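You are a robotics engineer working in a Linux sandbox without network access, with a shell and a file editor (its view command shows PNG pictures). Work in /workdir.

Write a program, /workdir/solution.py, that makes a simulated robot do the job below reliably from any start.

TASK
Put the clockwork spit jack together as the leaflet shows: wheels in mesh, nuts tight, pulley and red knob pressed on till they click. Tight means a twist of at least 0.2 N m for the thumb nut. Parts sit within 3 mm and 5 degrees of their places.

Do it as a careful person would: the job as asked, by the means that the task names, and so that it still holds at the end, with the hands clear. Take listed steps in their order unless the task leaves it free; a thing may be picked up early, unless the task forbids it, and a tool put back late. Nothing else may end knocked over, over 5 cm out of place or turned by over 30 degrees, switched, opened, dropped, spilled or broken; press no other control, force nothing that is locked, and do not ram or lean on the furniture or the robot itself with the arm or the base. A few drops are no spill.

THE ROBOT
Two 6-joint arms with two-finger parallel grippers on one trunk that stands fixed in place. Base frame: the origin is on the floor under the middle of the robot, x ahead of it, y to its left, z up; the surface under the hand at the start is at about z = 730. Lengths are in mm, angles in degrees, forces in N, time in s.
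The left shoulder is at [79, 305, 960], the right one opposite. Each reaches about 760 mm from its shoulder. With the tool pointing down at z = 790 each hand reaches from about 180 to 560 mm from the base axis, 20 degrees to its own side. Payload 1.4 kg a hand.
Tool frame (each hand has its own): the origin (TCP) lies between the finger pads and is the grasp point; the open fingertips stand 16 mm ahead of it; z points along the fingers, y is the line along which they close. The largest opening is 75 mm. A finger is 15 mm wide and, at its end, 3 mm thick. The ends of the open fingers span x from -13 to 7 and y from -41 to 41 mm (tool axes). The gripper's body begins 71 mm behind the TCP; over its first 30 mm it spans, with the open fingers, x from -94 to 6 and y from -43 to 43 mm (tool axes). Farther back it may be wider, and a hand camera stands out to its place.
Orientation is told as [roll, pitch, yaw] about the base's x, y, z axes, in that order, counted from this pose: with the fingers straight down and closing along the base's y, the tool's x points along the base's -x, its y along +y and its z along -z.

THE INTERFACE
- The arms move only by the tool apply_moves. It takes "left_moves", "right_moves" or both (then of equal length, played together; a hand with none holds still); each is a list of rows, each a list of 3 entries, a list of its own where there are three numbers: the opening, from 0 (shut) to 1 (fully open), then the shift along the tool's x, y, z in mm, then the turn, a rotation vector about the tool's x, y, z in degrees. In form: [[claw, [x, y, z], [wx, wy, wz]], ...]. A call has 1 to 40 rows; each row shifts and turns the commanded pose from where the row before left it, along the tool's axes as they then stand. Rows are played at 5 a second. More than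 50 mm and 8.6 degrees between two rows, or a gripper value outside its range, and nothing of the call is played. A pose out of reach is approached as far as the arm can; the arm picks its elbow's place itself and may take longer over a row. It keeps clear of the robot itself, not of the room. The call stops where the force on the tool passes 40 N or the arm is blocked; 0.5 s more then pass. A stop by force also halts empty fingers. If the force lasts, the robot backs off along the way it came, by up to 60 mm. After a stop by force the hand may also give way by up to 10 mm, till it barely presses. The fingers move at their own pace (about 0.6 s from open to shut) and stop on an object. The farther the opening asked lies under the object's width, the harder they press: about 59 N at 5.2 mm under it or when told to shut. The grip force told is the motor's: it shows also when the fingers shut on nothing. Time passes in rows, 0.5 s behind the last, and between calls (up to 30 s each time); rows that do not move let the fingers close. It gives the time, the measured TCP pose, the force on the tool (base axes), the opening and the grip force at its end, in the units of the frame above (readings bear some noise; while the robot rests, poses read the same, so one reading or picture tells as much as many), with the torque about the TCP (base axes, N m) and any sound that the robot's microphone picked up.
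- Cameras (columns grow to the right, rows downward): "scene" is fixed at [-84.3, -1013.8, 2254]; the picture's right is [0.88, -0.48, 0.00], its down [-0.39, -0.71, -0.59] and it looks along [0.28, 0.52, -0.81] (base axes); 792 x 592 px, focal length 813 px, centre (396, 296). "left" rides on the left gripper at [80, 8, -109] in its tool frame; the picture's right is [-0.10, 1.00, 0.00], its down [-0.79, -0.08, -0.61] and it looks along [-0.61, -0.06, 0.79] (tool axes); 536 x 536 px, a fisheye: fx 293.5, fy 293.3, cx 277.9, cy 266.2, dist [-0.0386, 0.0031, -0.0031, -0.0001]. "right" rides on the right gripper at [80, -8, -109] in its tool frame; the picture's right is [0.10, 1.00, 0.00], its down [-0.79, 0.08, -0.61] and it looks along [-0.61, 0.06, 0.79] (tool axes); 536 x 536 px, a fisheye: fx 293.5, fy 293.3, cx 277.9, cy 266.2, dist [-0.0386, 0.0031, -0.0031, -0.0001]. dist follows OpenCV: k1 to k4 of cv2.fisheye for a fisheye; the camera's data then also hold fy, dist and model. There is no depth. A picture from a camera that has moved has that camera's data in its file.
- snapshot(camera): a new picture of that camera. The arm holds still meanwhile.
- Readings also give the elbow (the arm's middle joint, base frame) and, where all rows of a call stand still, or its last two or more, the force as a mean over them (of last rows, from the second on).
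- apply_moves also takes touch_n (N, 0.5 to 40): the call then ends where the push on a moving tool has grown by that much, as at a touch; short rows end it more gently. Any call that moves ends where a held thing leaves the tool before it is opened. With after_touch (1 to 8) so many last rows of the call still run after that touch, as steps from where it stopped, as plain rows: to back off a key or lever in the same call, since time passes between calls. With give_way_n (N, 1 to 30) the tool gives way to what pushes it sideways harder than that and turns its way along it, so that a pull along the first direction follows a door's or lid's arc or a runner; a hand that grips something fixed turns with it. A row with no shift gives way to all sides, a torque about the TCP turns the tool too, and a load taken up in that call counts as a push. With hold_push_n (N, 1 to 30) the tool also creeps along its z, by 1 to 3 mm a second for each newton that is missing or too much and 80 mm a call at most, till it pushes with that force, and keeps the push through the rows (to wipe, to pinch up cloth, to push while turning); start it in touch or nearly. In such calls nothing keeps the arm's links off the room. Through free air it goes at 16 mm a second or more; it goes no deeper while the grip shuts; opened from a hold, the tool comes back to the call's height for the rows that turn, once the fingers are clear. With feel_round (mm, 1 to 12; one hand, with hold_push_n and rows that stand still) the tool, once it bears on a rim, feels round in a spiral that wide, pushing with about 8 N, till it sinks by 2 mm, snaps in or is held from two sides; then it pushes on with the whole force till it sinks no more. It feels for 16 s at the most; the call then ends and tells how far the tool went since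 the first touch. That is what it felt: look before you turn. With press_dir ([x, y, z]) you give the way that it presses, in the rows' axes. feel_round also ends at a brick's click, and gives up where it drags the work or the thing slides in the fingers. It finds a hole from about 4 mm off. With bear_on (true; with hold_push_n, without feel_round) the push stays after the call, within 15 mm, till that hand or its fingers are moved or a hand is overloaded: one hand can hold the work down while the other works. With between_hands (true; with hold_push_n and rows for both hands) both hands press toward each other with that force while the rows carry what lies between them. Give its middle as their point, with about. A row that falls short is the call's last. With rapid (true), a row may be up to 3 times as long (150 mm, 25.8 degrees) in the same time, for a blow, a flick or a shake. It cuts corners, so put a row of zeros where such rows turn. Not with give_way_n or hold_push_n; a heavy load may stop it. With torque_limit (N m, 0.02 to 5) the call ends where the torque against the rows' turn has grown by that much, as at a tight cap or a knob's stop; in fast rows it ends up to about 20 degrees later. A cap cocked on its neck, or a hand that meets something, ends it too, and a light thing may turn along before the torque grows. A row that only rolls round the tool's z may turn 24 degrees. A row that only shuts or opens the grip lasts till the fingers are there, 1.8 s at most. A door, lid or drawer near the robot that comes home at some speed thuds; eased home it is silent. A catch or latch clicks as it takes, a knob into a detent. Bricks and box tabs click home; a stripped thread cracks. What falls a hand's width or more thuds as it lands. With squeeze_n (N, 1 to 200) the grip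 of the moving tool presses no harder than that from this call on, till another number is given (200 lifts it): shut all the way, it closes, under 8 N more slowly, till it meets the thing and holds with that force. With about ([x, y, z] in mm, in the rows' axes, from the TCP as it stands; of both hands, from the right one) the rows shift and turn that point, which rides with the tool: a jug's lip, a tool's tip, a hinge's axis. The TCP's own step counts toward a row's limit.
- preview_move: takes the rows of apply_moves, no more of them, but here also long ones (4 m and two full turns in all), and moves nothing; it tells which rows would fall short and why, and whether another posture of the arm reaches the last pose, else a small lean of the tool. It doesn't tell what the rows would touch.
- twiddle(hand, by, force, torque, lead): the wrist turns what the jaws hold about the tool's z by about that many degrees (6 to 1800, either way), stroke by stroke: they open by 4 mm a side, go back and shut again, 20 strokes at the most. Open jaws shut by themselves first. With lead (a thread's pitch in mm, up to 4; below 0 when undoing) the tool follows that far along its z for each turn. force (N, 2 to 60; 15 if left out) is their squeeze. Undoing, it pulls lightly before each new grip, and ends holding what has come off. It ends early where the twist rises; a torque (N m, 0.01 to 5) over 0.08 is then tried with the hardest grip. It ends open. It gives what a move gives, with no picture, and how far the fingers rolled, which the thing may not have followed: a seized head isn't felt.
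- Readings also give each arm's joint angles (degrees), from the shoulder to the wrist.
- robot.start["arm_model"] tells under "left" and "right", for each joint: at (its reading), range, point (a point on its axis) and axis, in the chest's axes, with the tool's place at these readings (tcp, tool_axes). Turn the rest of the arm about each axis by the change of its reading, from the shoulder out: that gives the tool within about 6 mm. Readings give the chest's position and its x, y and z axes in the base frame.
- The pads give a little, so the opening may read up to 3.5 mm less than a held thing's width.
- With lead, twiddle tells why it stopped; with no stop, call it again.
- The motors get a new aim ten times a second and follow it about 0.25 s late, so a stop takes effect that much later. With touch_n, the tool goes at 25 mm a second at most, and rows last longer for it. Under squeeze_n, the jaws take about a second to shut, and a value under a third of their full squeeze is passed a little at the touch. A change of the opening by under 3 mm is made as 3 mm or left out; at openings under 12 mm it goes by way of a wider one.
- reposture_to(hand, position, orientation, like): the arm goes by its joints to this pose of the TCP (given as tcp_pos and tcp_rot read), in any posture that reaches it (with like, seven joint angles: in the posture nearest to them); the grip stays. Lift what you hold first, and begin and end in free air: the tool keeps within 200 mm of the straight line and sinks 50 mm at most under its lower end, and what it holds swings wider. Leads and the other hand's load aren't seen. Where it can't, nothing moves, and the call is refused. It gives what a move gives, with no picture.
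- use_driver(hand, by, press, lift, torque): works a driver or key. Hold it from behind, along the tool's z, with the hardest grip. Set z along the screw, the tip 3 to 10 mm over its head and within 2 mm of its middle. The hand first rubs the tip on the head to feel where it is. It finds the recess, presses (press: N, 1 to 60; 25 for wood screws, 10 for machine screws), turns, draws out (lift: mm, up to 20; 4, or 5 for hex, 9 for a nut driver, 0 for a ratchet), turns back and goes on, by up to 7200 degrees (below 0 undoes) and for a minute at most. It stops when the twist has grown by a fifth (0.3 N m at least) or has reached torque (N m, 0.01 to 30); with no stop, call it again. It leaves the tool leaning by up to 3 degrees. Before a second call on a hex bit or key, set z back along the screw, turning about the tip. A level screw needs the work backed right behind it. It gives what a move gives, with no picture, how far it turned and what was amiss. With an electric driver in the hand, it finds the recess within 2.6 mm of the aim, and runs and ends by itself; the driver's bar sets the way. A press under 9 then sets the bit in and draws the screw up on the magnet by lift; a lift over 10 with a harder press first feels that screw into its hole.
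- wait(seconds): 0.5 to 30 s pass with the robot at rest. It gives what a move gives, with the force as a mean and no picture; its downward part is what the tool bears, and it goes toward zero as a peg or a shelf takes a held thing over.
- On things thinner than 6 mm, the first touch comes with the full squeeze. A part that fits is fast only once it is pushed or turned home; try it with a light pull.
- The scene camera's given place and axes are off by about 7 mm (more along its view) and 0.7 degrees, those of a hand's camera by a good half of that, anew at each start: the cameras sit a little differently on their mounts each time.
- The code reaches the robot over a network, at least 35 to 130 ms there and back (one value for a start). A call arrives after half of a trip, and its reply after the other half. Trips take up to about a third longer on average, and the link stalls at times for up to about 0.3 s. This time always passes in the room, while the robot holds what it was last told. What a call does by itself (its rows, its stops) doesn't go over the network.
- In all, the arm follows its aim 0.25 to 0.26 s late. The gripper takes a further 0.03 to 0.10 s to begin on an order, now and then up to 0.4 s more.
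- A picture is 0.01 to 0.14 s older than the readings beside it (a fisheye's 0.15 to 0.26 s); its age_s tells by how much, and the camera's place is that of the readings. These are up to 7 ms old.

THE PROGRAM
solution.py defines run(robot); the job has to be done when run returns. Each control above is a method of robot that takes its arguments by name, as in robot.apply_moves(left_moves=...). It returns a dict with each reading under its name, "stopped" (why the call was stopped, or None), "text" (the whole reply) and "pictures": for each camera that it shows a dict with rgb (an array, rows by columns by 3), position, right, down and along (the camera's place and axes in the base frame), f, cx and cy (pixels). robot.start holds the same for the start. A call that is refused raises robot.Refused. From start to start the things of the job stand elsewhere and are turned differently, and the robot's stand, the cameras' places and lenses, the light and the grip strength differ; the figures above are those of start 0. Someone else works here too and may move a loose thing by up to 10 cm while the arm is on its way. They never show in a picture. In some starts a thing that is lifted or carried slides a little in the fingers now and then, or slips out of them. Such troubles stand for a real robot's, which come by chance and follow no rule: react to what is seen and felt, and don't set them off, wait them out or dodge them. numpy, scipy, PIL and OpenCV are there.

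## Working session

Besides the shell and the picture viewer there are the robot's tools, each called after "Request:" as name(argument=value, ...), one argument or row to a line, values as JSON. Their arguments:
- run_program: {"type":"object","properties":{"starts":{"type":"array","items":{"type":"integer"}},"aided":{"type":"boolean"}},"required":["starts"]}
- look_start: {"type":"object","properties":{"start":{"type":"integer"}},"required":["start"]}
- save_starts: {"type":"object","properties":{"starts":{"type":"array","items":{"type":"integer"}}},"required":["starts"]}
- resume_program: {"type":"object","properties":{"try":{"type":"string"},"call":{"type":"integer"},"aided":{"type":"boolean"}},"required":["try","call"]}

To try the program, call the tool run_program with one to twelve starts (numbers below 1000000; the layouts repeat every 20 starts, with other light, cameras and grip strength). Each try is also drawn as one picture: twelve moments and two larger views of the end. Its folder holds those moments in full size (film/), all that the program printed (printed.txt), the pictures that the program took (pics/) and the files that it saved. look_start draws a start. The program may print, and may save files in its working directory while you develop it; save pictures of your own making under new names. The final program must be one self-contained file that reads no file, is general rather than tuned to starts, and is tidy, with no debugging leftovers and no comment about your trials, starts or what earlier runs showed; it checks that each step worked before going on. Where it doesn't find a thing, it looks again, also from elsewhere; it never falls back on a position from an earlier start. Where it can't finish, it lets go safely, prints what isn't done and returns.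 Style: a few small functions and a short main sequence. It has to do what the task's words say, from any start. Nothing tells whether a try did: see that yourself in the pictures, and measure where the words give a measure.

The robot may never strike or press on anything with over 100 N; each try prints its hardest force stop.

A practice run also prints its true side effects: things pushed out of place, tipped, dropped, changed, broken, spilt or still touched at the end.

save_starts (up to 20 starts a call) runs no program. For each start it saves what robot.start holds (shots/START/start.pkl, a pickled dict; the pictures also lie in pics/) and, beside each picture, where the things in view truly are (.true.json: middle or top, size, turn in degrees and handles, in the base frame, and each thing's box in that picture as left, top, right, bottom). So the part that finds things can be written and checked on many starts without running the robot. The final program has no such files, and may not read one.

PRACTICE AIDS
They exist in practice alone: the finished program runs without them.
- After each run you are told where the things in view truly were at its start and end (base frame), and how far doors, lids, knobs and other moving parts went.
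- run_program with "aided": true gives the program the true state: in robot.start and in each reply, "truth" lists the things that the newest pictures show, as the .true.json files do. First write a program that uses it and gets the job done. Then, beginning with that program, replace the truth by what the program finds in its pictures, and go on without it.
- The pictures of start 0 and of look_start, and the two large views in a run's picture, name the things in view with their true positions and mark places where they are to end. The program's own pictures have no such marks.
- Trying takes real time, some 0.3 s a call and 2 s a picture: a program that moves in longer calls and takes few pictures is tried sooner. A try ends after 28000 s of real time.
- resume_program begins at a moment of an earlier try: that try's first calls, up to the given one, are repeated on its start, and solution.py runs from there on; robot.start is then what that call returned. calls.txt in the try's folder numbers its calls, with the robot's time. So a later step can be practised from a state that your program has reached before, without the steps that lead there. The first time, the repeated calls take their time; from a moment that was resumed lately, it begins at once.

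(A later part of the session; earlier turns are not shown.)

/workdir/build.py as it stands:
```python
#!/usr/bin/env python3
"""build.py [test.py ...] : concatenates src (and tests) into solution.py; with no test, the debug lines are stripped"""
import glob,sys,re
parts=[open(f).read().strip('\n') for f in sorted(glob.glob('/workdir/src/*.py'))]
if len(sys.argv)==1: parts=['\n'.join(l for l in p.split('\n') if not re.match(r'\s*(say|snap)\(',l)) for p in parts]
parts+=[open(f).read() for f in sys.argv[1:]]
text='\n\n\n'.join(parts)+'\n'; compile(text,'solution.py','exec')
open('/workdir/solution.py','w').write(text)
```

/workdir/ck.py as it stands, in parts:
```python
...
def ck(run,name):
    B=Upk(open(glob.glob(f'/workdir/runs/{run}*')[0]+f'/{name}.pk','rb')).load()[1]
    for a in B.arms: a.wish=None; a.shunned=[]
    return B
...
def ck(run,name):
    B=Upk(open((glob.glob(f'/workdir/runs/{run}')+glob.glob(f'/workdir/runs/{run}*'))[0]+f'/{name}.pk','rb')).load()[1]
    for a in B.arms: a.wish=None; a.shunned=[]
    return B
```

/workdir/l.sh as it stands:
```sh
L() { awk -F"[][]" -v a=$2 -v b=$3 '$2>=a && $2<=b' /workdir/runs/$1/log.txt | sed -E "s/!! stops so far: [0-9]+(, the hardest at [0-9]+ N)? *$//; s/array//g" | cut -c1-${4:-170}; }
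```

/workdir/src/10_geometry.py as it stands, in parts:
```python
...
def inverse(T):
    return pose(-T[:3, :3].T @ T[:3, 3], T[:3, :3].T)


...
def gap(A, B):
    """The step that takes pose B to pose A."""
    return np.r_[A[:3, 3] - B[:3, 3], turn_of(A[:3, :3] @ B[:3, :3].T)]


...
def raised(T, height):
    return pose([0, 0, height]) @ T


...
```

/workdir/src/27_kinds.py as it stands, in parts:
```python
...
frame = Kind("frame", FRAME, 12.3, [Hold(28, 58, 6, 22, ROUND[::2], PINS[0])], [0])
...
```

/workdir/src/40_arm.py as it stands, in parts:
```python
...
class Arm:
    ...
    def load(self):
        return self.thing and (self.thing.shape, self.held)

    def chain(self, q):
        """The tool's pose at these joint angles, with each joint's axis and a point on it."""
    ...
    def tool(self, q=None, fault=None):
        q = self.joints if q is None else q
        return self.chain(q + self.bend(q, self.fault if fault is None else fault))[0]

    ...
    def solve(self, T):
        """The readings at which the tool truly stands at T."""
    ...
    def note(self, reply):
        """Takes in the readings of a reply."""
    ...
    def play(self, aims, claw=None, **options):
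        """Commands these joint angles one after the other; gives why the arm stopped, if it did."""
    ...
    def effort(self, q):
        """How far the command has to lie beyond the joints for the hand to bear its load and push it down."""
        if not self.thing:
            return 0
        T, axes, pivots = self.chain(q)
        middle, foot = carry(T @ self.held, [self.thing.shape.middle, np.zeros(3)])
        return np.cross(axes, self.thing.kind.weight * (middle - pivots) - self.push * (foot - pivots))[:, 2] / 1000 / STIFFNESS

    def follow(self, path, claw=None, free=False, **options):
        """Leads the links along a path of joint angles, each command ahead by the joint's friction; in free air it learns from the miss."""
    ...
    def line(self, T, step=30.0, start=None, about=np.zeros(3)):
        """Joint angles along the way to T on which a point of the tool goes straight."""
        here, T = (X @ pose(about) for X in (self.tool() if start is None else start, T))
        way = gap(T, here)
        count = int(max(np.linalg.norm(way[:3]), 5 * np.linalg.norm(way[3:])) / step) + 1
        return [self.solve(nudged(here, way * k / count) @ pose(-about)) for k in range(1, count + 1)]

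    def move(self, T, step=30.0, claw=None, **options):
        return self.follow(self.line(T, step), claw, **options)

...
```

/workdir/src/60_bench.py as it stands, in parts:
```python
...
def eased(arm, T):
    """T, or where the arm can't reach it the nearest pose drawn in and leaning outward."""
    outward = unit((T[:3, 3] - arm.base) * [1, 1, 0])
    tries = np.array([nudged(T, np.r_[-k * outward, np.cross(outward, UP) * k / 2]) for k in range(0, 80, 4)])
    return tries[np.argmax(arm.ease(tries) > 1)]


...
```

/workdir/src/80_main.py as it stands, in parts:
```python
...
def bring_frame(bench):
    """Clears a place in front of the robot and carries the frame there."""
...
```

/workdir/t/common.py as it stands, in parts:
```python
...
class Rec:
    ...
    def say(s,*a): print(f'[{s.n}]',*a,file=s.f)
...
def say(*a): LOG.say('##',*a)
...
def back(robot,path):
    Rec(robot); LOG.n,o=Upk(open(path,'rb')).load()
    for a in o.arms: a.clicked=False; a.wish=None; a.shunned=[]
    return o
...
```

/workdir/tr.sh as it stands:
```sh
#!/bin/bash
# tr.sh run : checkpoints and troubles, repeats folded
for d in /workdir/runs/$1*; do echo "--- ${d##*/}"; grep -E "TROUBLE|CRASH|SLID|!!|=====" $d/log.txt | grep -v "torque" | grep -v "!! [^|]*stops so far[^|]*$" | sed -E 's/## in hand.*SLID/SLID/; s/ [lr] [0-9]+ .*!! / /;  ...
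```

```bash
cd /workdir; ./tr.sh 034
```

```text
--- 034_start10
bring_frame[89] s0[111] <[115] the spring barrel isn't where it was> s1[147] s2[173] s3[193] s4[217] s5[238] s6[272] s7[305] s8[344] s9[452] s10[574] s11[846] s12[909] s13[960] s14[995] <[1013] snap> s15[1017] s16[1035] <[1062] snap> finished[1067] 
--- 034_start11
bring_frame[92] <[108] stopped in row 6 (right hand): the arm was blocked; the commande> <[108] travel [269.8 -85.8 -5.5 -2.2 4.9 0. ]> <[120] the frame isn't where it was> s0[131] s1[161] s2[189] s3[213] s4[238] s5[263] s6[289] <[348] the pillar isn't on its peg> <[367] travel [ 9.8 0.1 20.7 2.1 -3.1 -0.3]> <[370] travel [ 9.1 2.8 21.4 1.9 -2.7 -0.1]> <[396] right hand out of reach, approached as far as the arm can: row 3> <[396] travel [ 5.9 -2.5 28.1 3.3 -5.3 -3.1]> <[399] travel [ 9.5 -4.8 33.6 3.5 -7. -3.1]> <[404] travel [-3.6 -8.5 20.9 3.8 -6. -3.7]> <[407] travel [-1.9 -6. 23.7 3.6 -6.2 -3.3]> <[411] travel [ 3.5 -1.6 25.3 3.5 -6. -3.1]> <[413] right hand out of reach, approached as far as the arm can: row 1> +<[414] travel [ -1. -14.7 71.3 9.2 -17.6 -7.7]> <[415] right hand out of reach, approached as far as the arm can: row 1> <[463] a pillar is nowhere to be seen> <[556] the pillar isn't where it was> <[645] a pillar is nowhere to be seen> <[737] the pillar isn't where it was> +++finished[1039] 
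--- 034_start12
bring_frame[89] <[111] stopped in row 5 (left hand): the held thing left the tool; the> <[111] the thumb nut has slipped out of the fingers> s0[132] s1[167] s2[192] s3[214] s4[254] s5[278] s6[331] s7[361] s8[404] s9[501] s10[632] <[798] stopped in row 4 (left hand): the held thing left the tool; the> <[798] the thumb nut has slipped out of the fingers> s11[975] s12[997] s13[1027] s14[1064] <[1090] snap> s15[1094] s16[1122] <[1154] snap> finished[1159] 
--- 034_start15
bring_frame[88] s0[130] <[135] the spring barrel isn't where it was> s1[169] s2[194] s3[225] s4[249] s5[274] s6[304] <[307] the pillar isn't where it was> s7[338] s8[391] s9[514] s10[643] s11[792] <[803] the ratchet isn't where it was> s12[845] s13[868] s14[894] <[920] snap> s15[924] s16[960] <[985] snap> finished[990] 
--- 034_start4
bring_frame[92] <[106] stopped in row 7 (right hand): the arm was blocked; the commande> <[117] the frame isn't where it was> s0[128] s1[158] s2[184] s3[216] <[327] the fly doesn't find its peg> <[433] the fly isn't on its peg> <[519] a fly is nowhere to be seen> <[550] travel [ 9.4 8.3 -20.5 2.6 -1.6 1. ]> <[607] travel [ 11.2 8. -17.7 3. -2.4 0.5]> <[612] travel [ 12.4 5.9 -20.9 2.4 -2.9 0.4]> <[615] travel [ 10.7 6.2 -23.6 2.9 -2. 0.5]> <[621] travel [ 12.1 6.2 -22. 2.7 -2.5 0.4]> <[624] travel [ 10.2 8.8 -21.5 3.3 -2. 0.2]> <[628] travel [ 11.5 6.8 -21.4 2.7 -2.3 0.3]> <[631] travel [ 11.6 6. -22.7 2.9 -2.3 0.2]> <[635] travel [ 11.5 6.8 -23.5 2.7 -2.2 0.3]> <[638] travel [ 10.7 8.3 -23.1 3.1 -2.4 0.5]> <[642] travel [ 13.6 4.6 -20.7 2.2 -2.7 0.4]> <[645] travel [ 10.9 7.2 -23.2 2.8 -2.2 0.3]> <[649] travel [ 11.9 7.5 -19.3 2.9 -2.5 0.4]> <[652] travel [ 12. 8.8 -19.7 3. -2.1 0.1]> <[658] travel [ 12.7 9.8 -25.3 2.5 -2.3 0.7]> <[661] travel [ 15.2 10.6 -26.4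 3.3 -2.8 -0.1]> <[666] travel [ 13. 7.8 -20.5 2.6 -2.6 0.5]> <[669] travel [ 9.7 8.8 -20.5 3.1 -2. 0.1]> <[673] the fly isn't where it was> <[674] travel [ 12.3 8.6 -16.6 2.9 -2.5 0.4]> <[677] travel [ 7.9 9.2 -18.8 3.4 -1.5 0.2]> <[683] travel [ 9.8 5.5 -19.9 2.9 -2.2 0.4]> <[686] travel [ 10. 8. -18.9 3.2 -2.2 0.5]> <[690] travel [ 9.8 4.6 -20.7 2.6 -2.1 0.2]> <[695] travel [ 10.4 6.4 -24.7 3. -2.2 0.3]> <[698] travel [ 10.7 6.8 -21.2 2.9 -2.5 0.5]> <[702] travel [ 10.9 5.7 -20.9 2.8 -2.5 0.4]> <[705] travel [ 10.7 6.2 -19.8 2.9 -2.5 0.3]> <[711] travel [ 12.6 7.8 -26.5 2.8 -2. 0.6]> <[714] travel [ 11.6 9.7 -24.3 3.8 -2. -0. ]> <[719] travel [ 8.4 10.5 -24.1 3.5 -1.5 0.2]> <[722] travel [ 8.9 7.6 -23.6 3.3 -1.6 0. ]> <[726] travel [ 12.3 9.9 -29.2 3.1 -2. 0.3]> <[729] travel [ 12.5 10.8 -25.8 3.2 -2.3 0.2]> <[734] travel [ 16.2 5. -19.8 2.2 -3.3 0.3]> <[737] travel [ 10.5 9.1 -23.2 3.1 -2.1 0.1]> <[742] travel [ 12.8 9.1 -27.3 2.5 -1.8 0.5]> <[744] stopped in row 2 (right hand): the force on the tool passed its> <[835] the fly isn't where it was> <[926] a fly is nowhere to be seen> <[1020] no grasp brings the fly to its place> +finished[1022] 
--- 034_start7
bring_frame[91] <[103] stopped in row 6 (right hand): the arm was blocked; the commande> s0[134] s1[158] s2[178] s3[212] s4[236] s5[257] s6[283] s7[311] <[337] the bridge isn't where it was> <[358] the fingers missed the bridge> ++<[417] the bridge isn't where it was> <[439] the fingers missed the bridge> <[527] the bridge doesn't find its peg> s8[563] <[577] the fingers missed the thumb nut> +<[603] travel [19.5 4.7 8.8 0.4 -4.2 -0.5]> <[605] right hand out of reach, approached as far as the arm can: row 1> +<[606] travel [38.4 16.8 1.9 2.1 -9.1 -0.3]> <[607] right hand out of reach, approached as far as the arm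 can: row 1> s9[768] <[838] the thumb nut doesn't find its peg> <[892] the thumb nut isn't where it was> <[893] right hand out of reach, approached as far as the arm can: row 5> <[894] travel [ 34.7 -90.9 -18.5 -11.4 49.8 135.2]> <[895] right hand out of reach, approached as far as the arm can: row 4> <[896] right hand out of reach, approached as far as the arm can: row 1> ++<[898] travel [ 47.7 -89.4 -23.9 -17.2 58.2 160.1]> <[899] right hand out of reach, approached as far as the arm can: row 1> <[904] right hand out of reach, approached as far as the arm can: row 8> <[904] travel [ 8.1 16.7 12.4 0.8 -3.3 13.7]> <[905] right hand out of reach, approached as far as the arm can: row 2> <[907] travel [-29.1 -5.7 7.2 -1.7 5.9 6.1]> <[909] right hand out of reach, approached as far as the arm can: row 1> <[910] right hand out of reach, approached as far as the arm can: row 4> <[995] the thumb nut doesn't find its peg> +++<[1374] thud> <[1386] the thumb nut isn't on its peg> <[1397] right hand out of reach, approached as far as the arm can: row> <[1397] travel [-1.6 0.9 59.6 -2.6 -0.6 4.2]> <[1398] right hand out of reach, approached as far as the arm can: row> +<[1476] the thumb nut doesn't find its peg> finished[1487] 
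```

```bash
cd /workdir; . ./l.sh; L 034_start4 92 128 260; echo; L 034_start7 98 110 260;  echo; L 034_start11 103 112 260
```

```text
[92] ## found bridge 987 [ 635.1 -396.5  776.5] 0
[92] ## found spring barrel 258 [628.2 110.4 769.6] 0
[92] ## found bell 157 [456.  -46.4 753.2] 22
[92] ## found large wheel 139 [567.7 200.2 777.4] 0
[92] ## found pillar 147 [631.4 305.8 770. ] 0
[92] ## found small wheel 100 [562.3 282.5 770.1] 0
[92] ## way up thumb nut 0 6 [114.  57.]
[92] ## found thumb nut 118 [ 543.2 -220.9  749.1] 0
[92] ## way up thumb nut 0 6 [114.  53.]
[92] ## found thumb nut 106 [ 520.8 -357.3  748.9] 0
[92] ## found key 108 [ 509.3 -493.7  762.8] 0
[92] ## found pillar 67 [432.4  47.1 738.8] 88
[92] ## way up thumb nut 0 6 [106.  27.]
[92] ## found thumb nut 91 [ 473.7 -128.8  749.3] 0
[92] ## way up ratchet 0 6 [ 41. -22. -14. -19.]
[92] ## found ratchet 61 [490.  114.6 746.5] 0
[92] ## found pillar 56 [425.5 288.2 740.3] 86
[92] ## found fly 75 [470.3 408.  740.6] 82
[92] ## found pawl 60 [477.  304.5 746.6] 0
[92] ## way up pulley 0 6 [143.  64.]
[92] ## found pulley 120 [ 479.7 -424.6  747.8] 0
[92] ## way up red knob 0 6 [65.  6.]
[92] ## found red knob 69 [ 551.2 -463.6  749.7] 0
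[92] ## ===== bring_frame clock 288.4 cpu 80 MB 327 00:26
[92] ## plan frame 0 cost 2.6 0.4 1
[93] l 40  [361.3, 469.4, 935.4] F [2.7, 1.8, 0.8] M [0.0, 0.03, 0.06] w 75.0 0.0 
[94] l 10  [303.2, 472.1, 930.3] F [2.1, 0.8, 1.0] M [0.01, 0.04, 0.03] w 75.0 0.1 
[95] r 40  [603.3, -208.5, 895.9] F [-6.8, -0.8, -1.5] M [0.0, -0.02, -0.01] w 19.6 0.0 
[96] r 14  [610.7, -58.8, 858.0] F [0.7, -0.3, 0.5] M [0.01, 0.03, -0.03] w 19.6 0.0 
[97] ## approach frame right 1085 [-0.2 -1.1 -0.   0.   0.  -0.2] 6 [-7.6  7.1 52.7] [-0.6  0.2 -0.8]
[98] r 7  [617.3, -66.7, 812.3] F [2.8, 1.2, 0.1] M [-0.01, 0.01, -0.02] w 19.6 0.0 
[99] r 2  [615.1, -62.8, 807.4] F [-4.3, -2.2, 0.1] M [-0.01, -0.07, 0.04] w 19.6 0.1 
[100] r 2  [614.2, -61.7, 807.6] F [3.4, 0.6, -0.4] M [0.02, 0.0, 0.05] w 19.6 0.0 
[101] r 3  [614.7, -59.9, 796.9] F [3.4, 0.8, 0.0] M [-0.06, 0.02, 0.0] w 19.6 0.1 
[102] r 2  [611.7, -66.3, 792.8] F [5.4, 2.0, -1.3] M [-0.01, 0.08, -0.04] w 19.6 0.1 
[103] r 2  [617.0, -60.9, 798.2] F [1.2, 1.0, 0.1] M [-0.01, 0.04, 0.03] w 19.6 0.1 
[104] r 2  [611.2, -61.0, 791.7] F [1.8, -1.3, -1.6] M [0.02, 0.01, 0.02] w 19.6 0.0 
[104] ## at [ 3.  -0.3  5.1] [ 0.   0.2 -1.3  0.6  0.2 -0. ]
[105] r 1 {'squeeze_n': 60} [612.9, -61.7, 791.5] F [1.5, -0.6, -0.2] M [0.2, 0.05, 0.04] w 5.7 54.8 
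[106] r 7  [605.2, -73.3, 792.7] F [-4.6, -1.0, 2.0] M [-0.35, -0.54, -0.06] w 5.7 54.5 !! stopped in row 7 (right hand): the arm was blocked; the commanded pose is now the measured one
[107] ## in hand (383, ([-1.9, -0.6,  2.1,  1.3, -3.1, -0.1])) (257, ([ 0. , -0.2,  4.5,  1.2, -5. ,  0.7])) 
[107] ## next False 0.4 0
[107] ## next False 0.4 0
[108] r 40  [413.6, 17.3, 885.7] F [4.3, 3.1, -12.0] M [0.02, -0.03, 0.02] w 5.7 55.1 
[109] r 20  [323.3, 11.5, 805.9] F [0.3, -0.3, -11.6] M [-0.03, -0.08, -0.02] w 5.7 55.0 
[110] ## in hand (85, ([-1.6, -0. ,  0.5,  0.6, -2.1,  1.7])) (75, ([ -7.6,  -0.3,   8. ,   1. , -17.1,   0.8])) 
[111] r 5  [321.6, 9.4, 790.8] F [0.9, -0.8, -11.1] M [0.05, -0.07, -0.02] w 5.7 54.9 
[112] r 9  [325.9, 14.6, 786.4] F [-0.8, -0.7, -8.1] M [-0.36, 0.11, 0.05] w 5.7 54.9 
[113] r 8  [333.2, 17.4, 788.0] F [-3.2, -2.6, -12.1] M [0.08, -0.19, -0.01] w 5.7 54.5 
[113] ## down [15.4 11.3 11.   1.4 -1.2  0. ] [ -3.2  -2.6 -12.1]
[114] r 2  [328.6, 12.4, 781.4] F [-0.1, 0.9, -0.8] M [-0.34, -0.12, -0.05] w 5.7 54.7 
[115] r 1  [333.6, 18.8, 785.5] F [0.1, -0.8, -1.5] M [-0.08, 0.02, -0.04] w 21.8 0.0 
[116] r 11  [339.4, 20.5, 862.5] F [1.8, 1.0, -1.9] M [0.0, -0.05, 0.03] w 21.8 0.0 
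[117] ## jack 0.29 [-4.2 -2.5 -0.1  0.  -0.2  0.8]
[117] ## TROUBLE the frame isn't where it was
[118] r 34  [304.3, -472.8, 915.8] F [1.1, -1.0, 0.1] M [0.05, -0.01, 0.01] w 21.8 0.0 
[119] l 40  [416.9, 130.5, 922.5] F [-0.6, 0.4, -0.3] M [0.05, -0.05, -0.06] w 75.0 0.1 
[120] l 15  [393.3, 11.5, 912.0] F [-3.1, 1.1, 0.0] M [0.03, -0.05, -0.06] w 75.0 0.1 
[122] l 40  [330.8, 48.7, 951.2] F [2.1, -0.8, 1.3] M [-0.02, 0.05, 0.0] w 75.0 0.0 
[123] l 3  [334.4, 47.1, 954.0] F [1.8, -0.8, 0.7] M [-0.01, 0.04, 0.0] w 75.0 0.0 
[125] l 22  [272.7, -8.6, 948.3] F [1.0, -0.5, 0.0] M [-0.02, 0.04, -0.04] w 75.0 0.0 
[127] l 24  [304.2, -44.9, 925.9] F [-2.3, 1.5, -1.3] M [-0.01, -0.01, 0.0] w 75.0 0.1 
[128] ## find jack [0.7, 0.69, 0.32, 0.23, 0.12] [-7.3 -7.3  0.6 -0.2  0.  -1.6]
[128] ## ===== s0 clock 421.3 cpu 88 MB 347 00:27
[128] ## plan spring barrel 0 cost 1.4 3.2 1

[98] r 2  [630.2, -79.4, 809.7] F [1.7, 0.2, 0.6] M [-0.03, 0.01, 0.01] w 20.7 0.0 
[99] r 2  [630.1, -82.6, 808.1] F [1.2, 1.2, 1.0] M [0.04, 0.02, -0.03] w 20.7 0.0 
[100] r 4  [626.6, -80.2, 794.2] F [-0.8, 0.1, 0.9] M [-0.01, 0.04, 0.04] w 20.7 0.1 
[101] r 2  [627.1, -78.7, 794.5] F [-0.3, -0.3, 1.1] M [-0.02, 0.01, 0.0] w 20.7 0.0 
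[101] ## at [0.7 0.5 0.1] [ 0.1 -0.3  0.6 -0.4  0.2 -0. ]
[102] r 1 {'squeeze_n': 60} [627.1, -78.3, 794.3] F [-2.3, -1.1, 1.4] M [0.12, 0.01, -0.01] w 5.9 55.5 
[103] r 6  [616.8, -80.0, 795.2] F [-4.4, -2.3, -1.0] M [0.59, -0.21, 0.04] w 5.5 54.9 !! stopped in row 6 (right hand): the arm was blocked; the commanded pose is now the measured one
[104] ## in hand (1250, ([-1.6,  0.4,  0.2, -0.4, -3.2,  0.6])) (1253, ([-1.6,  0.4,  0.2, -0.4, -3.2,  0.6])) 
[104] ## next False 15.9 0
[104] ## next False 15.9 0
[105] r 40  [456.8, -17.4, 900.6] F [3.2, 1.8, -11.9] M [0.1, -0.19, -0.03] w 5.9 55.0 
[106] r 31  [337.2, 26.5, 794.8] F [-0.5, -0.6, -12.5] M [0.07, -0.21, 0.0] w 5.9 54.8 
[107] ## in hand (970, ([ 0.6, -0.3, -0.3,  0.7,  0.5, -0.7])) (972, ([ 0.6, -0.3, -0.3,  0.7,  0.5, -0.7])) 
[108] r 5  [339.2, 20.4, 783.7] F [-3.2, -2.6, -12.4] M [0.08, -0.24, -0.02] w 5.9 55.2 
[109] r 8  [337.1, 24.0, 781.4] F [0.7, 1.1, -7.4] M [-0.22, 0.15, 0.01] w 5.9 55.6 
[110] r 6  [343.2, 23.3, 779.3] F [-4.2, -3.1, -11.1] M [0.03, -0.1, -0.04] w 5.9 55.2 
[110] ## down [14.3  4.3  2.9 -0.2 -0.8 -0.8] [ -4.2  -3.1 -11.1]

[103] r 2  [611.7, -62.7, 792.8] F [0.6, 0.0, 0.1] M [0.04, -0.02, 0.0] w 20.3 0.1 
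[104] r 2  [614.6, -63.2, 795.6] F [-4.4, -0.6, 0.6] M [0.0, 0.0, -0.01] w 20.3 0.1 
[104] ## at [-0.4  0.3 -0.1] [-0.1 -0.9  1.5 -0.9 -0.  -0. ]
[105] r 1 {'squeeze_n': 60} [614.3, -62.3, 796.0] F [-5.2, -1.3, 0.3] M [-0.12, -0.27, -0.01] w 5.5 56.8 
[106] r 6  [615.9, -61.3, 818.2] F [-2.8, -0.8, -13.4] M [0.11, -0.17, 0.04] w 5.5 56.9 
[107] ## in hand (619, ([-0.5,  0.4, -0.1, -0. ,  0. ,  0.8])) (620, ([-0.5,  0.4, -0.1, -0. ,  0. ,  0.8])) 
[107] ## next False 0.3 0
[107] ## next False 0.3 0
[108] r 40  [590.5, -64.3, 799.5] F [-7.8, -2.2, -8.3] M [0.09, -0.29, 0.02] w 5.8 56.4 !! stopped in row 6 (right hand): the arm was blocked; the commanded pose is now the measured one
[108] ## TROUBLE travel [269.8 -85.8  -5.5  -2.2   4.9   0. ]
[109] r 2  [598.9, -62.2, 812.8] F [-2.5, -1.0, -13.1] M [0.06, -0.13, 0.01] w 5.8 57.0 
[110] r 4  [605.8, -61.2, 859.4] F [-5.7, -1.1, -13.9] M [0.12, -0.18, -0.04] w 5.8 56.9 
[111] r 40  [410.4, 36.9, 893.4] F [2.8, 1.0, -13.6] M [0.07, -0.06, 0.01] w 5.8 57.3 
[112] r 20  [323.5, 23.5, 809.8] F [0.4, -0.4, -11.6] M [0.07, -0.05, -0.01] w 5.8 56.8 
```

```bash
cd /workdir; cat ck.py; cat > al.py <<'EOF'
from ck import *
def armlog(run):
    out=[]; f=open(f'/workdir/runs/{run}/arm.pk','rb')
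    while True:
        try: r=pickle.load(f)
        except EOFError: break
        out.append(dict(zip('n side free stopped q0 j0 lead0 bias0 aim0 path count aim lead q j thing force torque'.split(),r)))
    return out
EOF
cat > _s.py <<'EOF'
from al import *
np.set_printoptions(precision=1)
for s in (4,7,11,10,12,15):
    run=f'034_start{s}'; B=ck(run,'s0'); A={a.side:a for a in B.arms}
    for r in armlog(run):
        if r['thing']=='frame':
            a=A[r['side']]; d=gap(a.chain(r['aim'])[0],a.chain(r['q'])[0]); 
            print(s,r['n'],r['count'],r['stopped'],'q',r['q'],'aim-q',r['aim']-r['q'],'tcp',d,'miss',r['path'][-1]-r['j'],'F',r['force'])
EOF
python3 _s.py
```

```text
from dev import *
import types,io
say=lambda *a:print('##',*a); snap=lambda *a:None
import dev; dev.say=say; dev.snap=snap
class Upk(pickle.Unpickler):
    def persistent_load(s,k): return SEATS[k[1]] if isinstance(k,tuple) else None if k=='LOG' else getattr(dev,k)
def ck(run,name):
    B=Upk(open(glob.glob(f'/workdir/runs/{run}*')[0]+f'/{name}.pk','rb')).load()[1]
    for a in B.arms: a.wish=None; a.shunned=[]
    return B
def picmap(run):
    d=sorted(glob.glob(f'/workdir/runs/{run}*'))[0]
    ns=[int(l.split()[0]) for l in open(d+'/calls.txt') if 'snapshot' in l]; fs=sorted(glob.glob(d+'/pics/*.png'),key=lambda f:int(os.path.basename(f).split('_')[0]))[3:]
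    return dict(zip(ns[::-1],fs[::-1]))
def pic(B,run,n):
    """view number n (LOG.n after the snapshot) of a run, placed by the arm model"""
    f=picmap(run)[n]; d=json.load(open(f[:-3]+'json')); d['rgb']=cv2.imread(f)[...,::-1].copy()
    arm=B.arms[f.endswith('right.png')]; v=View(d); T=TRUNK@v.told@inverse(arm.lens); q=arm.joints_for(T[None])[0]
    here,J=arm.rates(q); q=q+np.linalg.solve(J.T@J+.01*np.eye(6),J.T@gap(T,here))
    w=([75]+[float(l.split(' w ')[1].split()[0]) for l in open(os.path.dirname(f)+'/../log.txt') if ' w ' in l and '##' not in l and int(l[1:l.index(']')])<=n and l.split()[1]==arm.side[0]])[-1]
    v.n=n; return arm.own(v,q,w)
def pics(B,run,a,b): return [pic(B,run,n) for n in sorted(picmap(run)) if a<=n<=b]
def ck_before(run,n):
    d=glob.glob(f'/workdir/runs/{run}')[0]; name=None
    for l in open(d+'/log.txt'):
        if '=====' in l and int(l[1:l.index(']')])<=n and 'finished' not in l: name=l.split()[3]
    return ck(run+'/..'[:0],name)
def ck(run,name):
    B=Upk(open((glob.glob(f'/workdir/runs/{run}')+glob.glob(f'/workdir/runs/{run}*'))[0]+f'/{name}.pk','rb')).load()[1]
    for a in B.arms: a.wish=None; a.shunned=[]
    return B
4 106 5 True q [ 17.8  70.9  38.6  46.5  62.4 -45.8] aim-q [0. 0. 0. 0. 0. 0.] tcp [0. 0. 0. 0. 0. 0.] miss [-0.1 -1.  -1.8 -0.7 -2.2  0.4] F [-4.6 -1.   2. ]
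4 109 58 False q [ 45.9  22.9 126.6  -5.7  75.1 -21. ] aim-q [ 0.6 -1.  -2.9 -4.9 -1.   1.1] tcp [20.4 33.3 33.9  7.1 -4.8  0.5] miss [ 0.3  1.1 -0.6  1.8  0.1  0.5] F [  0.3  -0.3 -11.6]
4 111 5 False q [ 46.2  25.8 125.1  -4.3  75.4 -22.8] aim-q [ 0.9 -0.7 -4.1 -3.1 -0.7  0.3] tcp [21.2 35.8 32.4  6.2 -4.9  1.2] miss [ 0.5  1.1 -0.7  1.4  0.2  0.4] F [  0.9  -0.8 -11.1]
4 112 9 False q [ 46.3  27.2 124.8  -6.6  75.5 -22.9] aim-q [ 0.8 -0.2 -3.2 -4.1 -0.8  1.3] tcp [18.6 33.4 27.   6.3 -3.9  0.4] miss [0.4 1.6 0.  1.3 0.1 0.5] F [-0.8 -0.7 -8.1]
4 113 8 False q [ 45.7  28.4 121.6  -3.5  75.1 -22.8] aim-q [ 0.2 -1.  -4.  -2.9 -1.5  0.9] tcp [22.6 33.3 34.5  6.7 -4.2  0.5] miss [ 0.1  0.9 -0.6  1.6  0.1  0.1] F [ -3.2  -2.6 -12.1]
7 103 4 True q [ 25.4  62.6  56.8  26.8 111.3  29.8] aim-q [0. 0. 0. 0. 0. 0.] tcp [0. 0. 0. 0. 0. 0.] miss [ 0.  -1.4 -0.5 -1.4  1.3 -0.4] F [-4.4 -2.3 -1. ]
7 106 69 False q [  41.6   41.7   92.5   45.3   55.  -101.3] aim-q [-0.2 -2.2 -1.5  4.2 -7.5 -0.5] tcp [-14.1  13.1  29.6   5.4   5.1   0.3] miss [-0.6  0.2 -0.3  3.6 -2.2 -1.3] F [ -0.5  -0.6 -12.5]
7 108 5 False q [  40.5   44.1   91.2   46.6   54.1 -102.2] aim-q [-0.5 -2.2 -1.9  5.1 -7.9 -0.9] tcp [-12.3  13.4  33.    5.8   5.4  -0.1] miss [ 0.1  0.2  0.2  1.8 -1.7 -0.4] F [ -3.2  -2.6 -12.4]
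7 109 8 False q [  40.7   44.5   91.3   45.8   53.3 -101.9] aim-q [ 0.1 -1.3 -0.6  3.9 -7.1 -1.2] tcp [-18.5  10.7  20.6   4.6   5.6   0.8] miss [ 0.1  1.1  0.6  0.8 -0.9 -0.7] F [ 0.7  1.1 -7.4]
7 110 6 False q [  40.    46.7   87.9   48.7   53.  -102.1] aim-q [-0.5 -1.8 -2.5  4.1 -6.7 -1.6] tcp [-4.9 15.  31.2  5.9  3.5  0.4] miss [ 0.1  0.7 -0.3  0.8 -0.5 -1. ] F [ -4.2  -3.1 -11.1]
7 124 4 False q [ 46.   37.6  94.5  38.7  83.9 -30.7] aim-q [ 0.1 -5.1 -2.6  1.5 -0.4 -0.2] tcp [ 12.9 -16.9  46.4  -4.8  -4.1  -0.4] miss [ 0.  -0.4 -0.1  0.6  0.1 -0.1] F [  0.4  -1.3 -13.6]
7 126 8 False q [47.2 35.9 99.  34.8 88.6 -1.4] aim-q [ 0.6 -5.1 -1.5  0.2 -0.2  0.9] tcp [  9.3 -19.2  39.8  -4.9  -4.    0.1] miss [ 0.2 -0.7  0.1  0.9  0.4  0.2] F [  2.2  -1.4 -14.2]
7 128 2 False q [ 47.4  36.1 100.2  32.7  88.9  -1. ] aim-q [ 0.6 -2.3 -1.7  0.2 -0.3  0.6] tcp [  6.7 -15.6  22.   -3.1  -2.2  -0.1] miss [ 0.1  0.4 -0.2  0.6  0.2 -0.2] F [  0.6  -1.2 -11.8]
7 129 7 False q [ 47.4  36.7 100.8  31.7  88.9  -1.2] aim-q [ 0.6 -1.6 -1.5 -0.8 -0.3 -0.1] tcp [  8.  -16.3  16.5  -3.   -2.4  -0.8] miss [ 0.1  1.2 -0.1 -0.4  0.2 -0.1] F [ 0.2  0.6 -7. ]
7 130 2 False q [ 47.5  37.  100.2  32.4  89.   -1.2] aim-q [ 0.6 -1.9 -2.7  0.4 -0.4 -0.1] tcp [ 10.5 -19.1  23.4  -3.4  -2.6  -0.8] miss [ 0.   0.9 -0.4 -0.1  0.1 -0. ] F [-4.   4.5 -9.9]
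11 106 4 False q [ 20.7  71.6  31.5  47.8  74.1 -26.3] aim-q [-0.2 -7.3 -0.8 -5.8 -0.6  0.5] tcp [ 33.1  13.   93.7   5.6 -12.6  -0.2] miss [ 0.  -0.4  1.  -0.2  0.1  0.2] F [ -2.8  -0.8 -13.4]
11 108 55 True q [ 21.5  70.6  36.   49.9  74.9 -26.4] aim-q [0. 0. 0. 0. 0. 0.] tcp [0. 0. 0. 0. 0. 0.] miss [ 29.5 -45.3  84.2 -47.2  13.8  26.4] F [-7.8 -2.2 -8.3]
11 109 1 False q [ 21.4  69.8  35.2  49.2  74.8 -25.8] aim-q [-0.1 -4.3 -1.4 -3.2 -1.1 -0.5] tcp [23.6 11.6 57.4  3.9 -8.1  0.9] miss [ 0.   0.8  0.8  0.8  0.  -0.5] F [ -2.5  -1.  -13.1]
11 110 4 False q [ 21.1  68.9  27.3  55.4  74.6 -25.4] aim-q [ 0.1 -2.4 -3.3 -2.7 -0.9 -0.5] tcp [20.6 11.3 49.2  3.5 -7.8  1. ] miss [-0.   1.8 -0.5  1.4  0.2 -0.4] F [ -5.7  -1.1 -13.9]
11 112 60 False q [ 50.6  24.4 120.9   0.2  89.4  -0.4] aim-q [ 0.7 -1.7 -2.2 -3.7 -0.4  0.9] tcp [14.5 29.4 31.3  6.4 -4.1  0.3] miss [ 0.4  0.9 -0.7  2.5 -0.7  0.5] F [  0.4  -0.4 -11.6]
11 114 8 False q [ 50.6  28.2 117.2   4.8  87.4  -3.6] aim-q [ 0.5 -1.5 -3.2 -1.6 -1.3  0.1] tcp [13.6 29.5 30.   5.6 -3.1  1.2] miss [ 0.1  0.8 -0.7  1.7 -0.4  0.4] F [ -1.9  -2.9 -13.8]
11 115 8 False q [ 50.6  29.  117.3   2.9  87.3  -3.7] aim-q [ 0.6 -0.7 -2.7 -2.8 -1.2  1.2] tcp [12.2 29.3 23.5  5.8 -2.6  0.3] miss [ 0.1  1.6 -0.2  1.4 -0.3  0.4] F [-0.7 -1.1 -8.4]
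11 116 8 False q [ 49.5  30.2 113.8   6.   87.   -3.5] aim-q [ 0.3 -1.2 -2.9 -2.2 -1.1  0.7] tcp [15.1 27.4 27.6  5.6 -3.1  0.4] miss [ 0.5  1.2 -0.4  1.1 -0.2  0.1] F [ -1.6  -1.  -11.1]
10 100 4 False q [ 20.7  60.2  55.8  43.9  67.5 -45.1] aim-q [ 0.2 -6.4 -3.8 -2.  -1.2 -0.4] tcp [ 32.3  18.7  86.5   5.2 -11.2   1.1] miss [ 0.  -0.7 -0.7  0.7  0.2  0.2] F [  1.7  -0.7 -14.2]
10 103 53 False q [ 50.5  26.2 119.2   6.4  80.  -16.5] aim-q [ 0.2 -2.6 -1.5 -5.3 -0.7  0.3] tcp [20.7 30.9 34.8  7.7 -5.4  0.4] miss [-0.1 -0.2  0.3 -0.3 -0.2 -0.3] F [  0.    0.3 -10.6]
10 105 3 False q [ 50.2  27.9 119.8   4.2  80.  -16.6] aim-q [-0.3 -2.4 -1.4 -5.5 -1.3 -0.6] tcp [23.1 29.6 33.4  7.7 -5.5  1. ] miss [-0.1  0.   0.2 -0.4 -0.1 -0.2] F [  0.2  -0.1 -11.6]
10 106 6 False q [ 50.1  28.9 120.2   2.3  79.9 -16.7] aim-q [-0.4 -1.6 -1.2 -5.9 -1.4 -0.5] tcp [22.5 28.3 27.7  7.3 -5.   0.9] miss [-0.1  0.8  0.3 -0.8 -0.1 -0.1] F [ 0.1 -0.6 -5.5]
10 107 3 False q [ 50.1  28.9 120.1   2.4  79.9 -16.7] aim-q [-0.3 -1.6 -2.6 -5.4 -1.3 -0.5] tcp [27.1 34.1 34.2  8.  -5.6  0.9] miss [ 0.   0.8 -0.1 -0.3 -0.  -0. ] F [-2.7 -2.5 -7.5]
12 121 4 False q [ 22.6  55.1  63.9  50.2  73.7 -45.3] aim-q [ 0.3 -6.3 -3.2 -1.  -1.4  0.1] tcp [ 27.3 -19.7  71.3  -5.3  -9.1  -0.7] miss [ 0.  -1.1 -0.3  0.1  0.3  0.1] F [  0.1   0.3 -15. ]
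12 124 47 False q [ 49.3  25.3 117.4  20.9  81.5 -18.9] aim-q [ 0.1 -2.3 -1.4 -3.7 -1.4  0.5] tcp [ 16.  -26.8  23.4  -6.5  -3.7  -0.2] miss [-0.2 -0.2  0.2 -0.6 -0.1 -0.4] F [  0.   -0.7 -11.2]
12 126 3 False q [ 48.5  27.  118.5  17.9  80.9 -19.5] aim-q [-0.3 -2.3 -1.6 -3.3 -1.6 -0.1] tcp [ 18.5 -25.6  24.1  -6.4  -3.7  -0.5] miss [ 0.2 -0.1 -0.1  0.   0.3  0.1] F [  0.3  -0.5 -10.1]
12 127 5 False q [ 48.9  27.7 118.8  17.1  81.  -19.4] aim-q [ 0.4 -1.3 -1.2 -4.8 -0.9  0.5] tcp [ 16.5 -28.4  17.3  -6.2  -4.   -0.4] miss [ 0.2  0.8  0.2 -1.5  0.3  0.1] F [-0.8  2.7 -1.9]
12 128 2 False q [ 48.9  27.6 118.8  17.   81.  -19.4] aim-q [ 0.4 -1.8 -0.8 -4.7 -1.   0.6] tcp [ 14.9 -26.8  17.9  -6.1  -3.8  -0.3] miss [ 0.2  0.3  0.7 -1.4  0.3  0. ] F [ 0.   3.1 -2. ]
15 100 4 False q [ 28.3  69.2  39.6  50.   75.6 -23.4] aim-q [-0.1 -7.4 -3.3 -5.3 -1.5 -0.1] tcp [ 40.5 -26.4 101.7  -8.7 -13.6  -0.9] miss [ 0.  -1.1  0.1 -1.  -0.2  0. ] F [  0.9  -0.3 -13.6]
15 103 51 False q [ 50.6  23.2 125.9   7.7  81.8 -11.9] aim-q [ 0.1 -2.7 -2.  -6.1  0.6 -0.3] tcp [ 29.6 -34.6  34.   -7.9  -7.3  -0.2] miss [-0.2 -0.4 -0.2 -0.6  0.2 -0.3] F [  0.6   0.2 -11.4]
15 105 2 False q [ 50.2  24.9 126.7   4.9  82.  -12.2] aim-q [-0.5 -2.6 -1.8 -6.6  0.6 -1. ] tcp [ 34.3 -32.9  33.8  -7.9  -7.9  -0.2] miss [-0.1 -0.2 -0.  -0.8  0.1  0. ] F [ -1.5   0.6 -11.1]
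15 106 5 False q [ 50.1  25.6 127.    4.   82.1 -12.2] aim-q [-0.5 -1.4 -1.5 -8.1  0.5 -0.7] tcp [ 34.6 -33.7  26.8  -8.   -7.7  -0. ] miss [-0.   1.   0.2 -2.4 -0.   0. ] F [-3.1  2.9 -3.2]
15 107 3 False q [ 50.   25.3 127.7   2.9  81.9 -12.2] aim-q [-0.4 -1.9 -0.8 -7.6  0.4 -0.5] tcp [ 30.3 -30.   26.4  -7.6  -7.2   0.1] miss [ 0.1  0.3  0.9 -1.9  0.1  0. ] F [-1.4  1.7 -0.3]
15 119 4 False q [ 59.7  35.1 101.2  45.6  89.5 -77.8] aim-q [-0.2 -4.7 -2.3  0.5  3.5 -0.4] tcp [21.3 14.9 40.9  3.8 -6.3  0.2] miss [-0.  -0.3 -0.1 -0.  -0.1 -0.1] F [ -1.1  -0.4 -13.7]
15 122 63 False q [46.2 40.6 92.3 49.8 89.6 74. ] aim-q [ 0.2 -2.6 -0.8  1.4 -2.6 -0.1] tcp [-2.2 10.4 22.6  3.3  0.4  0.3] miss [-0.5 -0.4  0.3 -0.6 -0.1 -0.5] F [  0.3   0.6 -12. ]
15 124 3 False q [45.5 41.6 93.3 47.3 89.5 73.1] aim-q [-0.4 -2.5 -0.8  1.5 -3.4 -0.4] tcp [-0.9  9.2 22.7  3.7  1.1 -0. ] miss [ 0.2 -0.1  0.1 -0.2 -0.2  0.3] F [  1.    1.  -11.4]
15 125 6 False q [45.9 42.2 93.8 46.2 89.5 73.2] aim-q [ 0.3 -1.8 -0.7  0.8 -3.4  0.4] tcp [-4.2 12.9 17.   3.5  1.3 -0.2] miss [ 0.2  0.6  0.3 -1.  -0.2  0.3] F [ 1.8 -0.6 -8.9]
15 126 2 False q [45.5 42.2 93.8 46.2 89.5 73.2] aim-q [-0.4 -2.  -0.6  0.9 -3.4  0.2] tcp [-0.3  9.6 18.5  3.6  1.2 -0.6] miss [-0.1  0.4  0.3 -0.8 -0.2 -0. ] F [-1.2  0.2 -8.4]
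```

```bash
cd /workdir; cat > t/x.py <<'EOF'
def run(robot):
    B=back(robot,'/workdir/runs/034_start7/bring_frame.pk'); a=B.arms[1]; a.note(robot.start); a.aim=a.q; a.claw=0
    a.thing=B.frame; a.held=inverse(a.tool())@B.frame.T; q0=a.q.copy(); up=a.solve(raised(a.tool(),22)); E=a.effort(q0)
    say('effort',E,gap(a.chain(q0+E)[0],a.chain(q0)[0]))
    def go(name,aims):
        want=aims[-1]; s=a.play(aims); say(name,s,gap(a.chain(want)[0],a.chain(a.q)[0]),want-a.q,gap(a.chain(a.q)[0],a.chain(q0)[0])); return s
    def reset(): a.play(list(np.linspace(a.aim,q0,6)))
    for f in (0.5,0.7,0.85,1.0):
        go(f'slow ramp {f} + hold',list(np.linspace(q0,q0+f*E,12))+[q0+f*E]*10); reset()
    for k in np.linspace(0,1,6)[1:]:
        if go(f'short {k}',[q0+k*E]): break
    for k in np.linspace(0,1,4)[1:]:
        if go(f'short up {k}',[q0+E+k*(up-q0)]): break
    go('hold',[a.aim]*10); reset()
    go('fast',[up+E]); go('hold 3',[a.aim]*3); go('hold 5',[a.aim]*5); go('hold 8',[a.aim]*8); reset()
EOF
python3 build.py t/common.py t/x.py
```

```text
(no output)
```

Request:
resume_program(
  try="034_start7",
  call=102,
  aided=true,
)

```text
start 7: the program ran to its end; ended at 406 s after 20 calls; force stops 0; side effects: spit jack base is still touched; picture: runs/035_start7/film.png
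truly, at the start (base frame, mm): jack frame middle [641.0, -74.0, 790.0], turned 88.0 degrees; spring barrel middle [673.0, 123.0, 769.0], turned -6.0 degrees; large wheel middle [483.0, 195.0, 777.0], turned 94.0 degrees; small wheel middle [650.0, 276.0, 769.0], turned 128.0 degrees; fan fly middle [470.0, 340.0, 769.0], turned 171.0 degrees; steel pillar middle [646.0, 216.0, 770.0], turned -46.0 degrees; steel pillar middle [572.0, 290.0, 770.0], turned 47.0 degrees; steel pillar middle [466.0, 3.0, 770.0], turned 78.0 degrees; brass bridge middle [625.0, -407.0, 776.0], turned -90.0 degrees; ratchet middle [521.0, 292.0, 746.0], turned 101.0 degrees; steel pawl middle [485.0, -44.0, 746.0], turned 125.0 degrees; winding key middle [544.0, -152.0, 763.0], turned 94.0 degrees; bronze bell middle [476.0, -118.0, 757.0], turned -41.0 degrees; thumb nut middle [445.0, -274.0, 743.0], turned -87.0 degrees; thumb nut middle [539.0, -42.0, 749.0], turned -178.0 degrees; thumb nut middle [478.0, -220.0, 749.0], turned 28.0 degrees
truly, at the end (base frame, mm): jack frame middle [637.0, -75.0, 790.0], turned 87.0 degrees; spring barrel middle [674.0, 123.0, 769.0], turned -6.0 degrees; large wheel middle [483.0, 195.0, 777.0], turned 94.0 degrees; small wheel middle [650.0, 277.0, 769.0], turned 128.0 degrees; fan fly middle [470.0, 340.0, 769.0], turned 171.0 degrees; steel pillar middle [646.0, 216.0, 770.0], turned -46.0 degrees; steel pillar middle [572.0, 290.0, 770.0], turned 47.0 degrees; steel pillar middle [466.0, 3.0, 770.0], turned 78.0 degrees; brass bridge middle [625.0, -407.0, 776.0], turned -90.0 degrees; ratchet middle [521.0, 293.0, 746.0], turned 101.0 degrees; steel pawl middle [485.0, -44.0, 746.0], turned 125.0 degrees; winding key middle [544.0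, -152.0, 763.0], turned 94.0 degrees; bronze bell middle [476.0, -118.0, 757.0], turned -41.0 degrees; thumb nut middle [445.0, -274.0, 743.0], turned -87.0 degrees; thumb nut middle [539.0, -42.0, 749.0], turned -178.0 degrees; thumb nut middle [478.0, -220.0, 749.0], turned 28.0 degrees
```

```bash
cd /workdir; cut -c1-250 runs/035_start7/log.txt
```

```text
[91] ## effort [-0.  -5.3 -3.3 -9.1  2.2  0.8] [ 50.3  18.1 103.8   6.9 -16.7  -2. ]
[92] r 22  [628.2, -78.6, 796.8] F [-3.6, -1.4, -4.5] M [0.11, 0.03, 0.0] w 5.9 54.7 
[92] ## slow ramp 0.5 + hold None [26.8 10.3 47.   3.3 -8.2 -0.7] [ 0.  -2.6 -1.2 -5.   0.9  0.2] [ 0.9 -0.1  2.7  0.  -0.1 -0.2]
[93] r 6  [626.9, -78.4, 793.7] F [-6.8, -2.5, 1.9] M [0.06, -0.1, -0.08] w 5.9 54.7 
[94] r 22  [628.8, -78.3, 798.1] F [-2.5, -1.7, -6.0] M [0.14, -0.08, 0.02] w 5.9 54.6 
[94] ## slow ramp 0.7 + hold None [ 35.9  13.5  66.8   4.7 -11.4  -1.1] [-0.  -3.6 -1.8 -6.8  1.2  0.4] [ 1.5  0.2  4.   0.  -0.3 -0.3]
[95] r 6  [627.3, -78.5, 793.7] F [-5.9, -2.9, 1.7] M [0.16, -0.08, -0.04] w 5.9 55.1 
[96] r 22  [627.9, -79.3, 795.0] F [0.3, 0.6, -1.8] M [-0.06, 0.03, -0.04] w 5.9 54.9 !! stopped in row 22 (right hand): the arm was blocked; the commanded pose is now the measured one
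[96] ## slow ramp 0.85 + hold stopped in row 22 (right hand): the arm was blocked; the commanded pose is now the measured one [ 43.5  16.8  86.2   5.8 -14.2  -1.5] [ 0.  -4.6 -2.5 -8.   1.7  0.6] [ 0.6 -0.8  0.9 -0.  -0.  -0.2]
[97] r 6  [627.8, -78.9, 794.9] F [0.9, 0.6, -0.3] M [0.07, 0.08, 0.01] w 5.9 54.9 
[98] r 22  [628.3, -79.9, 795.1] F [3.1, 1.4, -2.3] M [-0.17, 0.19, -0.01] w 5.9 55.2 !! stopped in row 22 (right hand): the arm was blocked; the commanded pose is now the measured one
[98] ## slow ramp 1.0 + hold stopped in row 22 (right hand): the arm was blocked; the commanded pose is now the measured one [ 49.3  19.5 102.8   6.7 -16.5  -1.8] [ 0.1 -5.1 -3.5 -8.8  2.1  0.7] [ 1.  -1.4  1.   0.1 -0.2 -0.2]
[99] r 6  [628.0, -79.1, 795.2] F [2.6, 0.2, -1.3] M [-0.06, 0.18, 0.0] w 5.9 55.2 
[100] r 1  [628.2, -78.7, 796.3] F [2.4, 0.0, -4.8] M [-0.05, -0.05, -0.05] w 5.9 54.5 
[100] ## short 0.2 None [10.8  4.6 17.1  1.2 -3.  -0.3] [ 0.  -0.8 -0.9 -1.5  0.4  0.1] [ 0.9 -0.2  2.2  0.2 -0.3 -0.1]
[101] r 1  [628.3, -78.5, 796.8] F [-5.0, -3.3, -5.5] M [-0.02, -0.13, 0.04] w 5.9 54.8 
[101] ## short 0.4 None [21.6  8.4 36.6  2.5 -6.3 -0.6] [ 0.  -1.8 -1.6 -3.3  0.7  0.2] [ 1.  -0.   2.7  0.2 -0.4 -0.2]
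[102] r 1  [628.6, -78.6, 797.8] F [-9.4, -4.7, -8.7] M [0.08, -0.13, 0.03] w 5.9 55.6 
[102] ## short 0.6000000000000001 None [31.4 12.1 56.4  3.9 -9.5 -1. ] [ 0.  -2.8 -2.2 -5.2  1.1  0.4] [ 1.3 -0.1  3.7  0.1 -0.5 -0.2]
[103] r 1  [628.0, -79.2, 795.0] F [2.8, 1.4, -2.2] M [-0.17, 0.16, -0.04] w 5.9 55.2 !! stopped in row 1 (right hand): the arm was blocked; the commanded pose is now the measured one
[103] ## short 0.8 stopped in row 1 (right hand): the arm was blocked; the commanded pose is now the measured one [ 41.2  15.9  80.7   5.3 -13.3  -1.5] [ 0.1 -4.2 -2.6 -7.3  1.8  0.6] [ 0.7 -0.7  0.9  0.2 -0.1 -0.1]
[104] r 3  [627.5, -79.3, 795.0] F [0.8, 1.0, -1.4] M [-0.14, 0.18, -0.04] w 5.9 55.2 !! stopped in row 3 (right hand): the arm was blocked; the commanded pose is now the measured one
[104] ## short up 0.3333333333333333 stopped in row 3 (right hand): the arm was blocked; the commanded pose is now the measured one [ 49.5  17.8 110.3   6.7 -16.7  -2.1] [ 0.  -5.8 -4.  -7.9  2.4  0.8] [ 0.2 -0.8  0.9  0.2  0.   0. ]
[105] r 10  [627.5, -79.3, 795.0] F [3.4, 0.5, -2.4] M [-0.11, 0.19, -0.02] w 5.9 55.2 
[105] ## hold None [-0. -0.  0. -0.  0. -0.] [-0.  0. -0.  0. -0.  0.] [ 0.2 -0.8  0.9  0.2 -0.   0. ]
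[106] r 6  [627.4, -78.9, 794.9] F [2.8, 0.3, -0.7] M [-0.04, 0.2, -0.01] w 5.9 55.0 
[107] r 3  [624.4, -80.8, 795.2] F [-0.3, 0.4, -2.0] M [-0.07, 0.11, 0.03] w 5.9 55.4 !! stopped in row 3 (right hand): the arm was blocked; the commanded pose is now the measured one
[107] ## fast stopped in row 3 (right hand): the arm was blocked; the commanded pose is now the measured one [ 51.   16.9 125.1   6.6 -17.6  -2.3] [ 0.  -6.8 -5.  -6.7  2.8  0.6] [-2.9 -2.3  1.1  0.2  0.9  0.1]
[108] r 3  [624.3, -80.8, 795.0] F [1.6, 0.1, -2.0] M [-0.03, 0.14, 0.01] w 5.9 55.2 
[108] ## hold 3 None [ 0.1 -0.   0.2  0.  -0.   0. ] [-0.  -0.  -0.   0.  -0.1 -0. ] [-3.  -2.3  0.9  0.2  0.9  0. ]
[109] r 5  [624.3, -80.8, 795.0] F [1.7, 1.2, -2.1] M [0.02, 0.07, -0.05] w 5.9 54.9 
[109] ## hold 5 None [ 0.1 -0.   0.2  0.  -0.   0. ] [-0.  -0.  -0.   0.  -0.1 -0. ] [-3.  -2.3  0.9  0.2  0.9  0. ]
[110] r 8  [624.3, -80.8, 795.0] F [0.7, 0.7, -2.3] M [0.03, 0.05, -0.01] w 5.9 55.1 
[110] ## hold 8 None [ 0.1 -0.   0.2  0.  -0.   0. ] [-0.  -0.  -0.   0.  -0.1 -0. ] [-3.  -2.3  0.9  0.2  0.9  0. ]
[111] r 6  [623.6, -79.9, 794.5] F [-4.8, -2.3, -0.6] M [0.14, -0.05, 0.01] w 5.9 54.9 
```

```bash
cd /workdir; cat > t/x.py <<'EOF'
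def run(robot):
    B=back(robot,'/workdir/runs/034_start7/bring_frame.pk'); a=B.arms[1]; a.note(robot.start); a.aim=a.q; a.claw=0
    a.thing=B.frame; a.held=inverse(a.tool())@B.frame.T; q0=a.q.copy(); T0=a.tool(); E=a.effort(q0)
    def go(name,path):
        s=a.follow(path); want=path[-1]+a.lead+a.effort(path[-1]); say(name,s,gap(a.chain(want)[0],a.chain(a.q)[0]),want-a.q,gap(a.tool(),T0)); return s
    def reset():
        a.move(raised(T0,-3),5); a.play(list(np.linspace(a.aim,q0,6)))
    for h in (70,50,35):
        if not go(f'lift {h}',a.line(eased(a,raised(T0,h)),6)):
            go('hold',[a.joints]*10)
        reset()
    go('lift',a.line(eased(a,raised(T0,50)),6))
    for step in (10,20,30):
        if go(f'up {step}',a.line(eased(a,raised(T0,130)),step)): break
        if go(f'down {step}',a.line(eased(a,raised(T0,50)),step)): break
    reset()
EOF
python3 build.py t/common.py t/x.py
```

```text
(no output)
```

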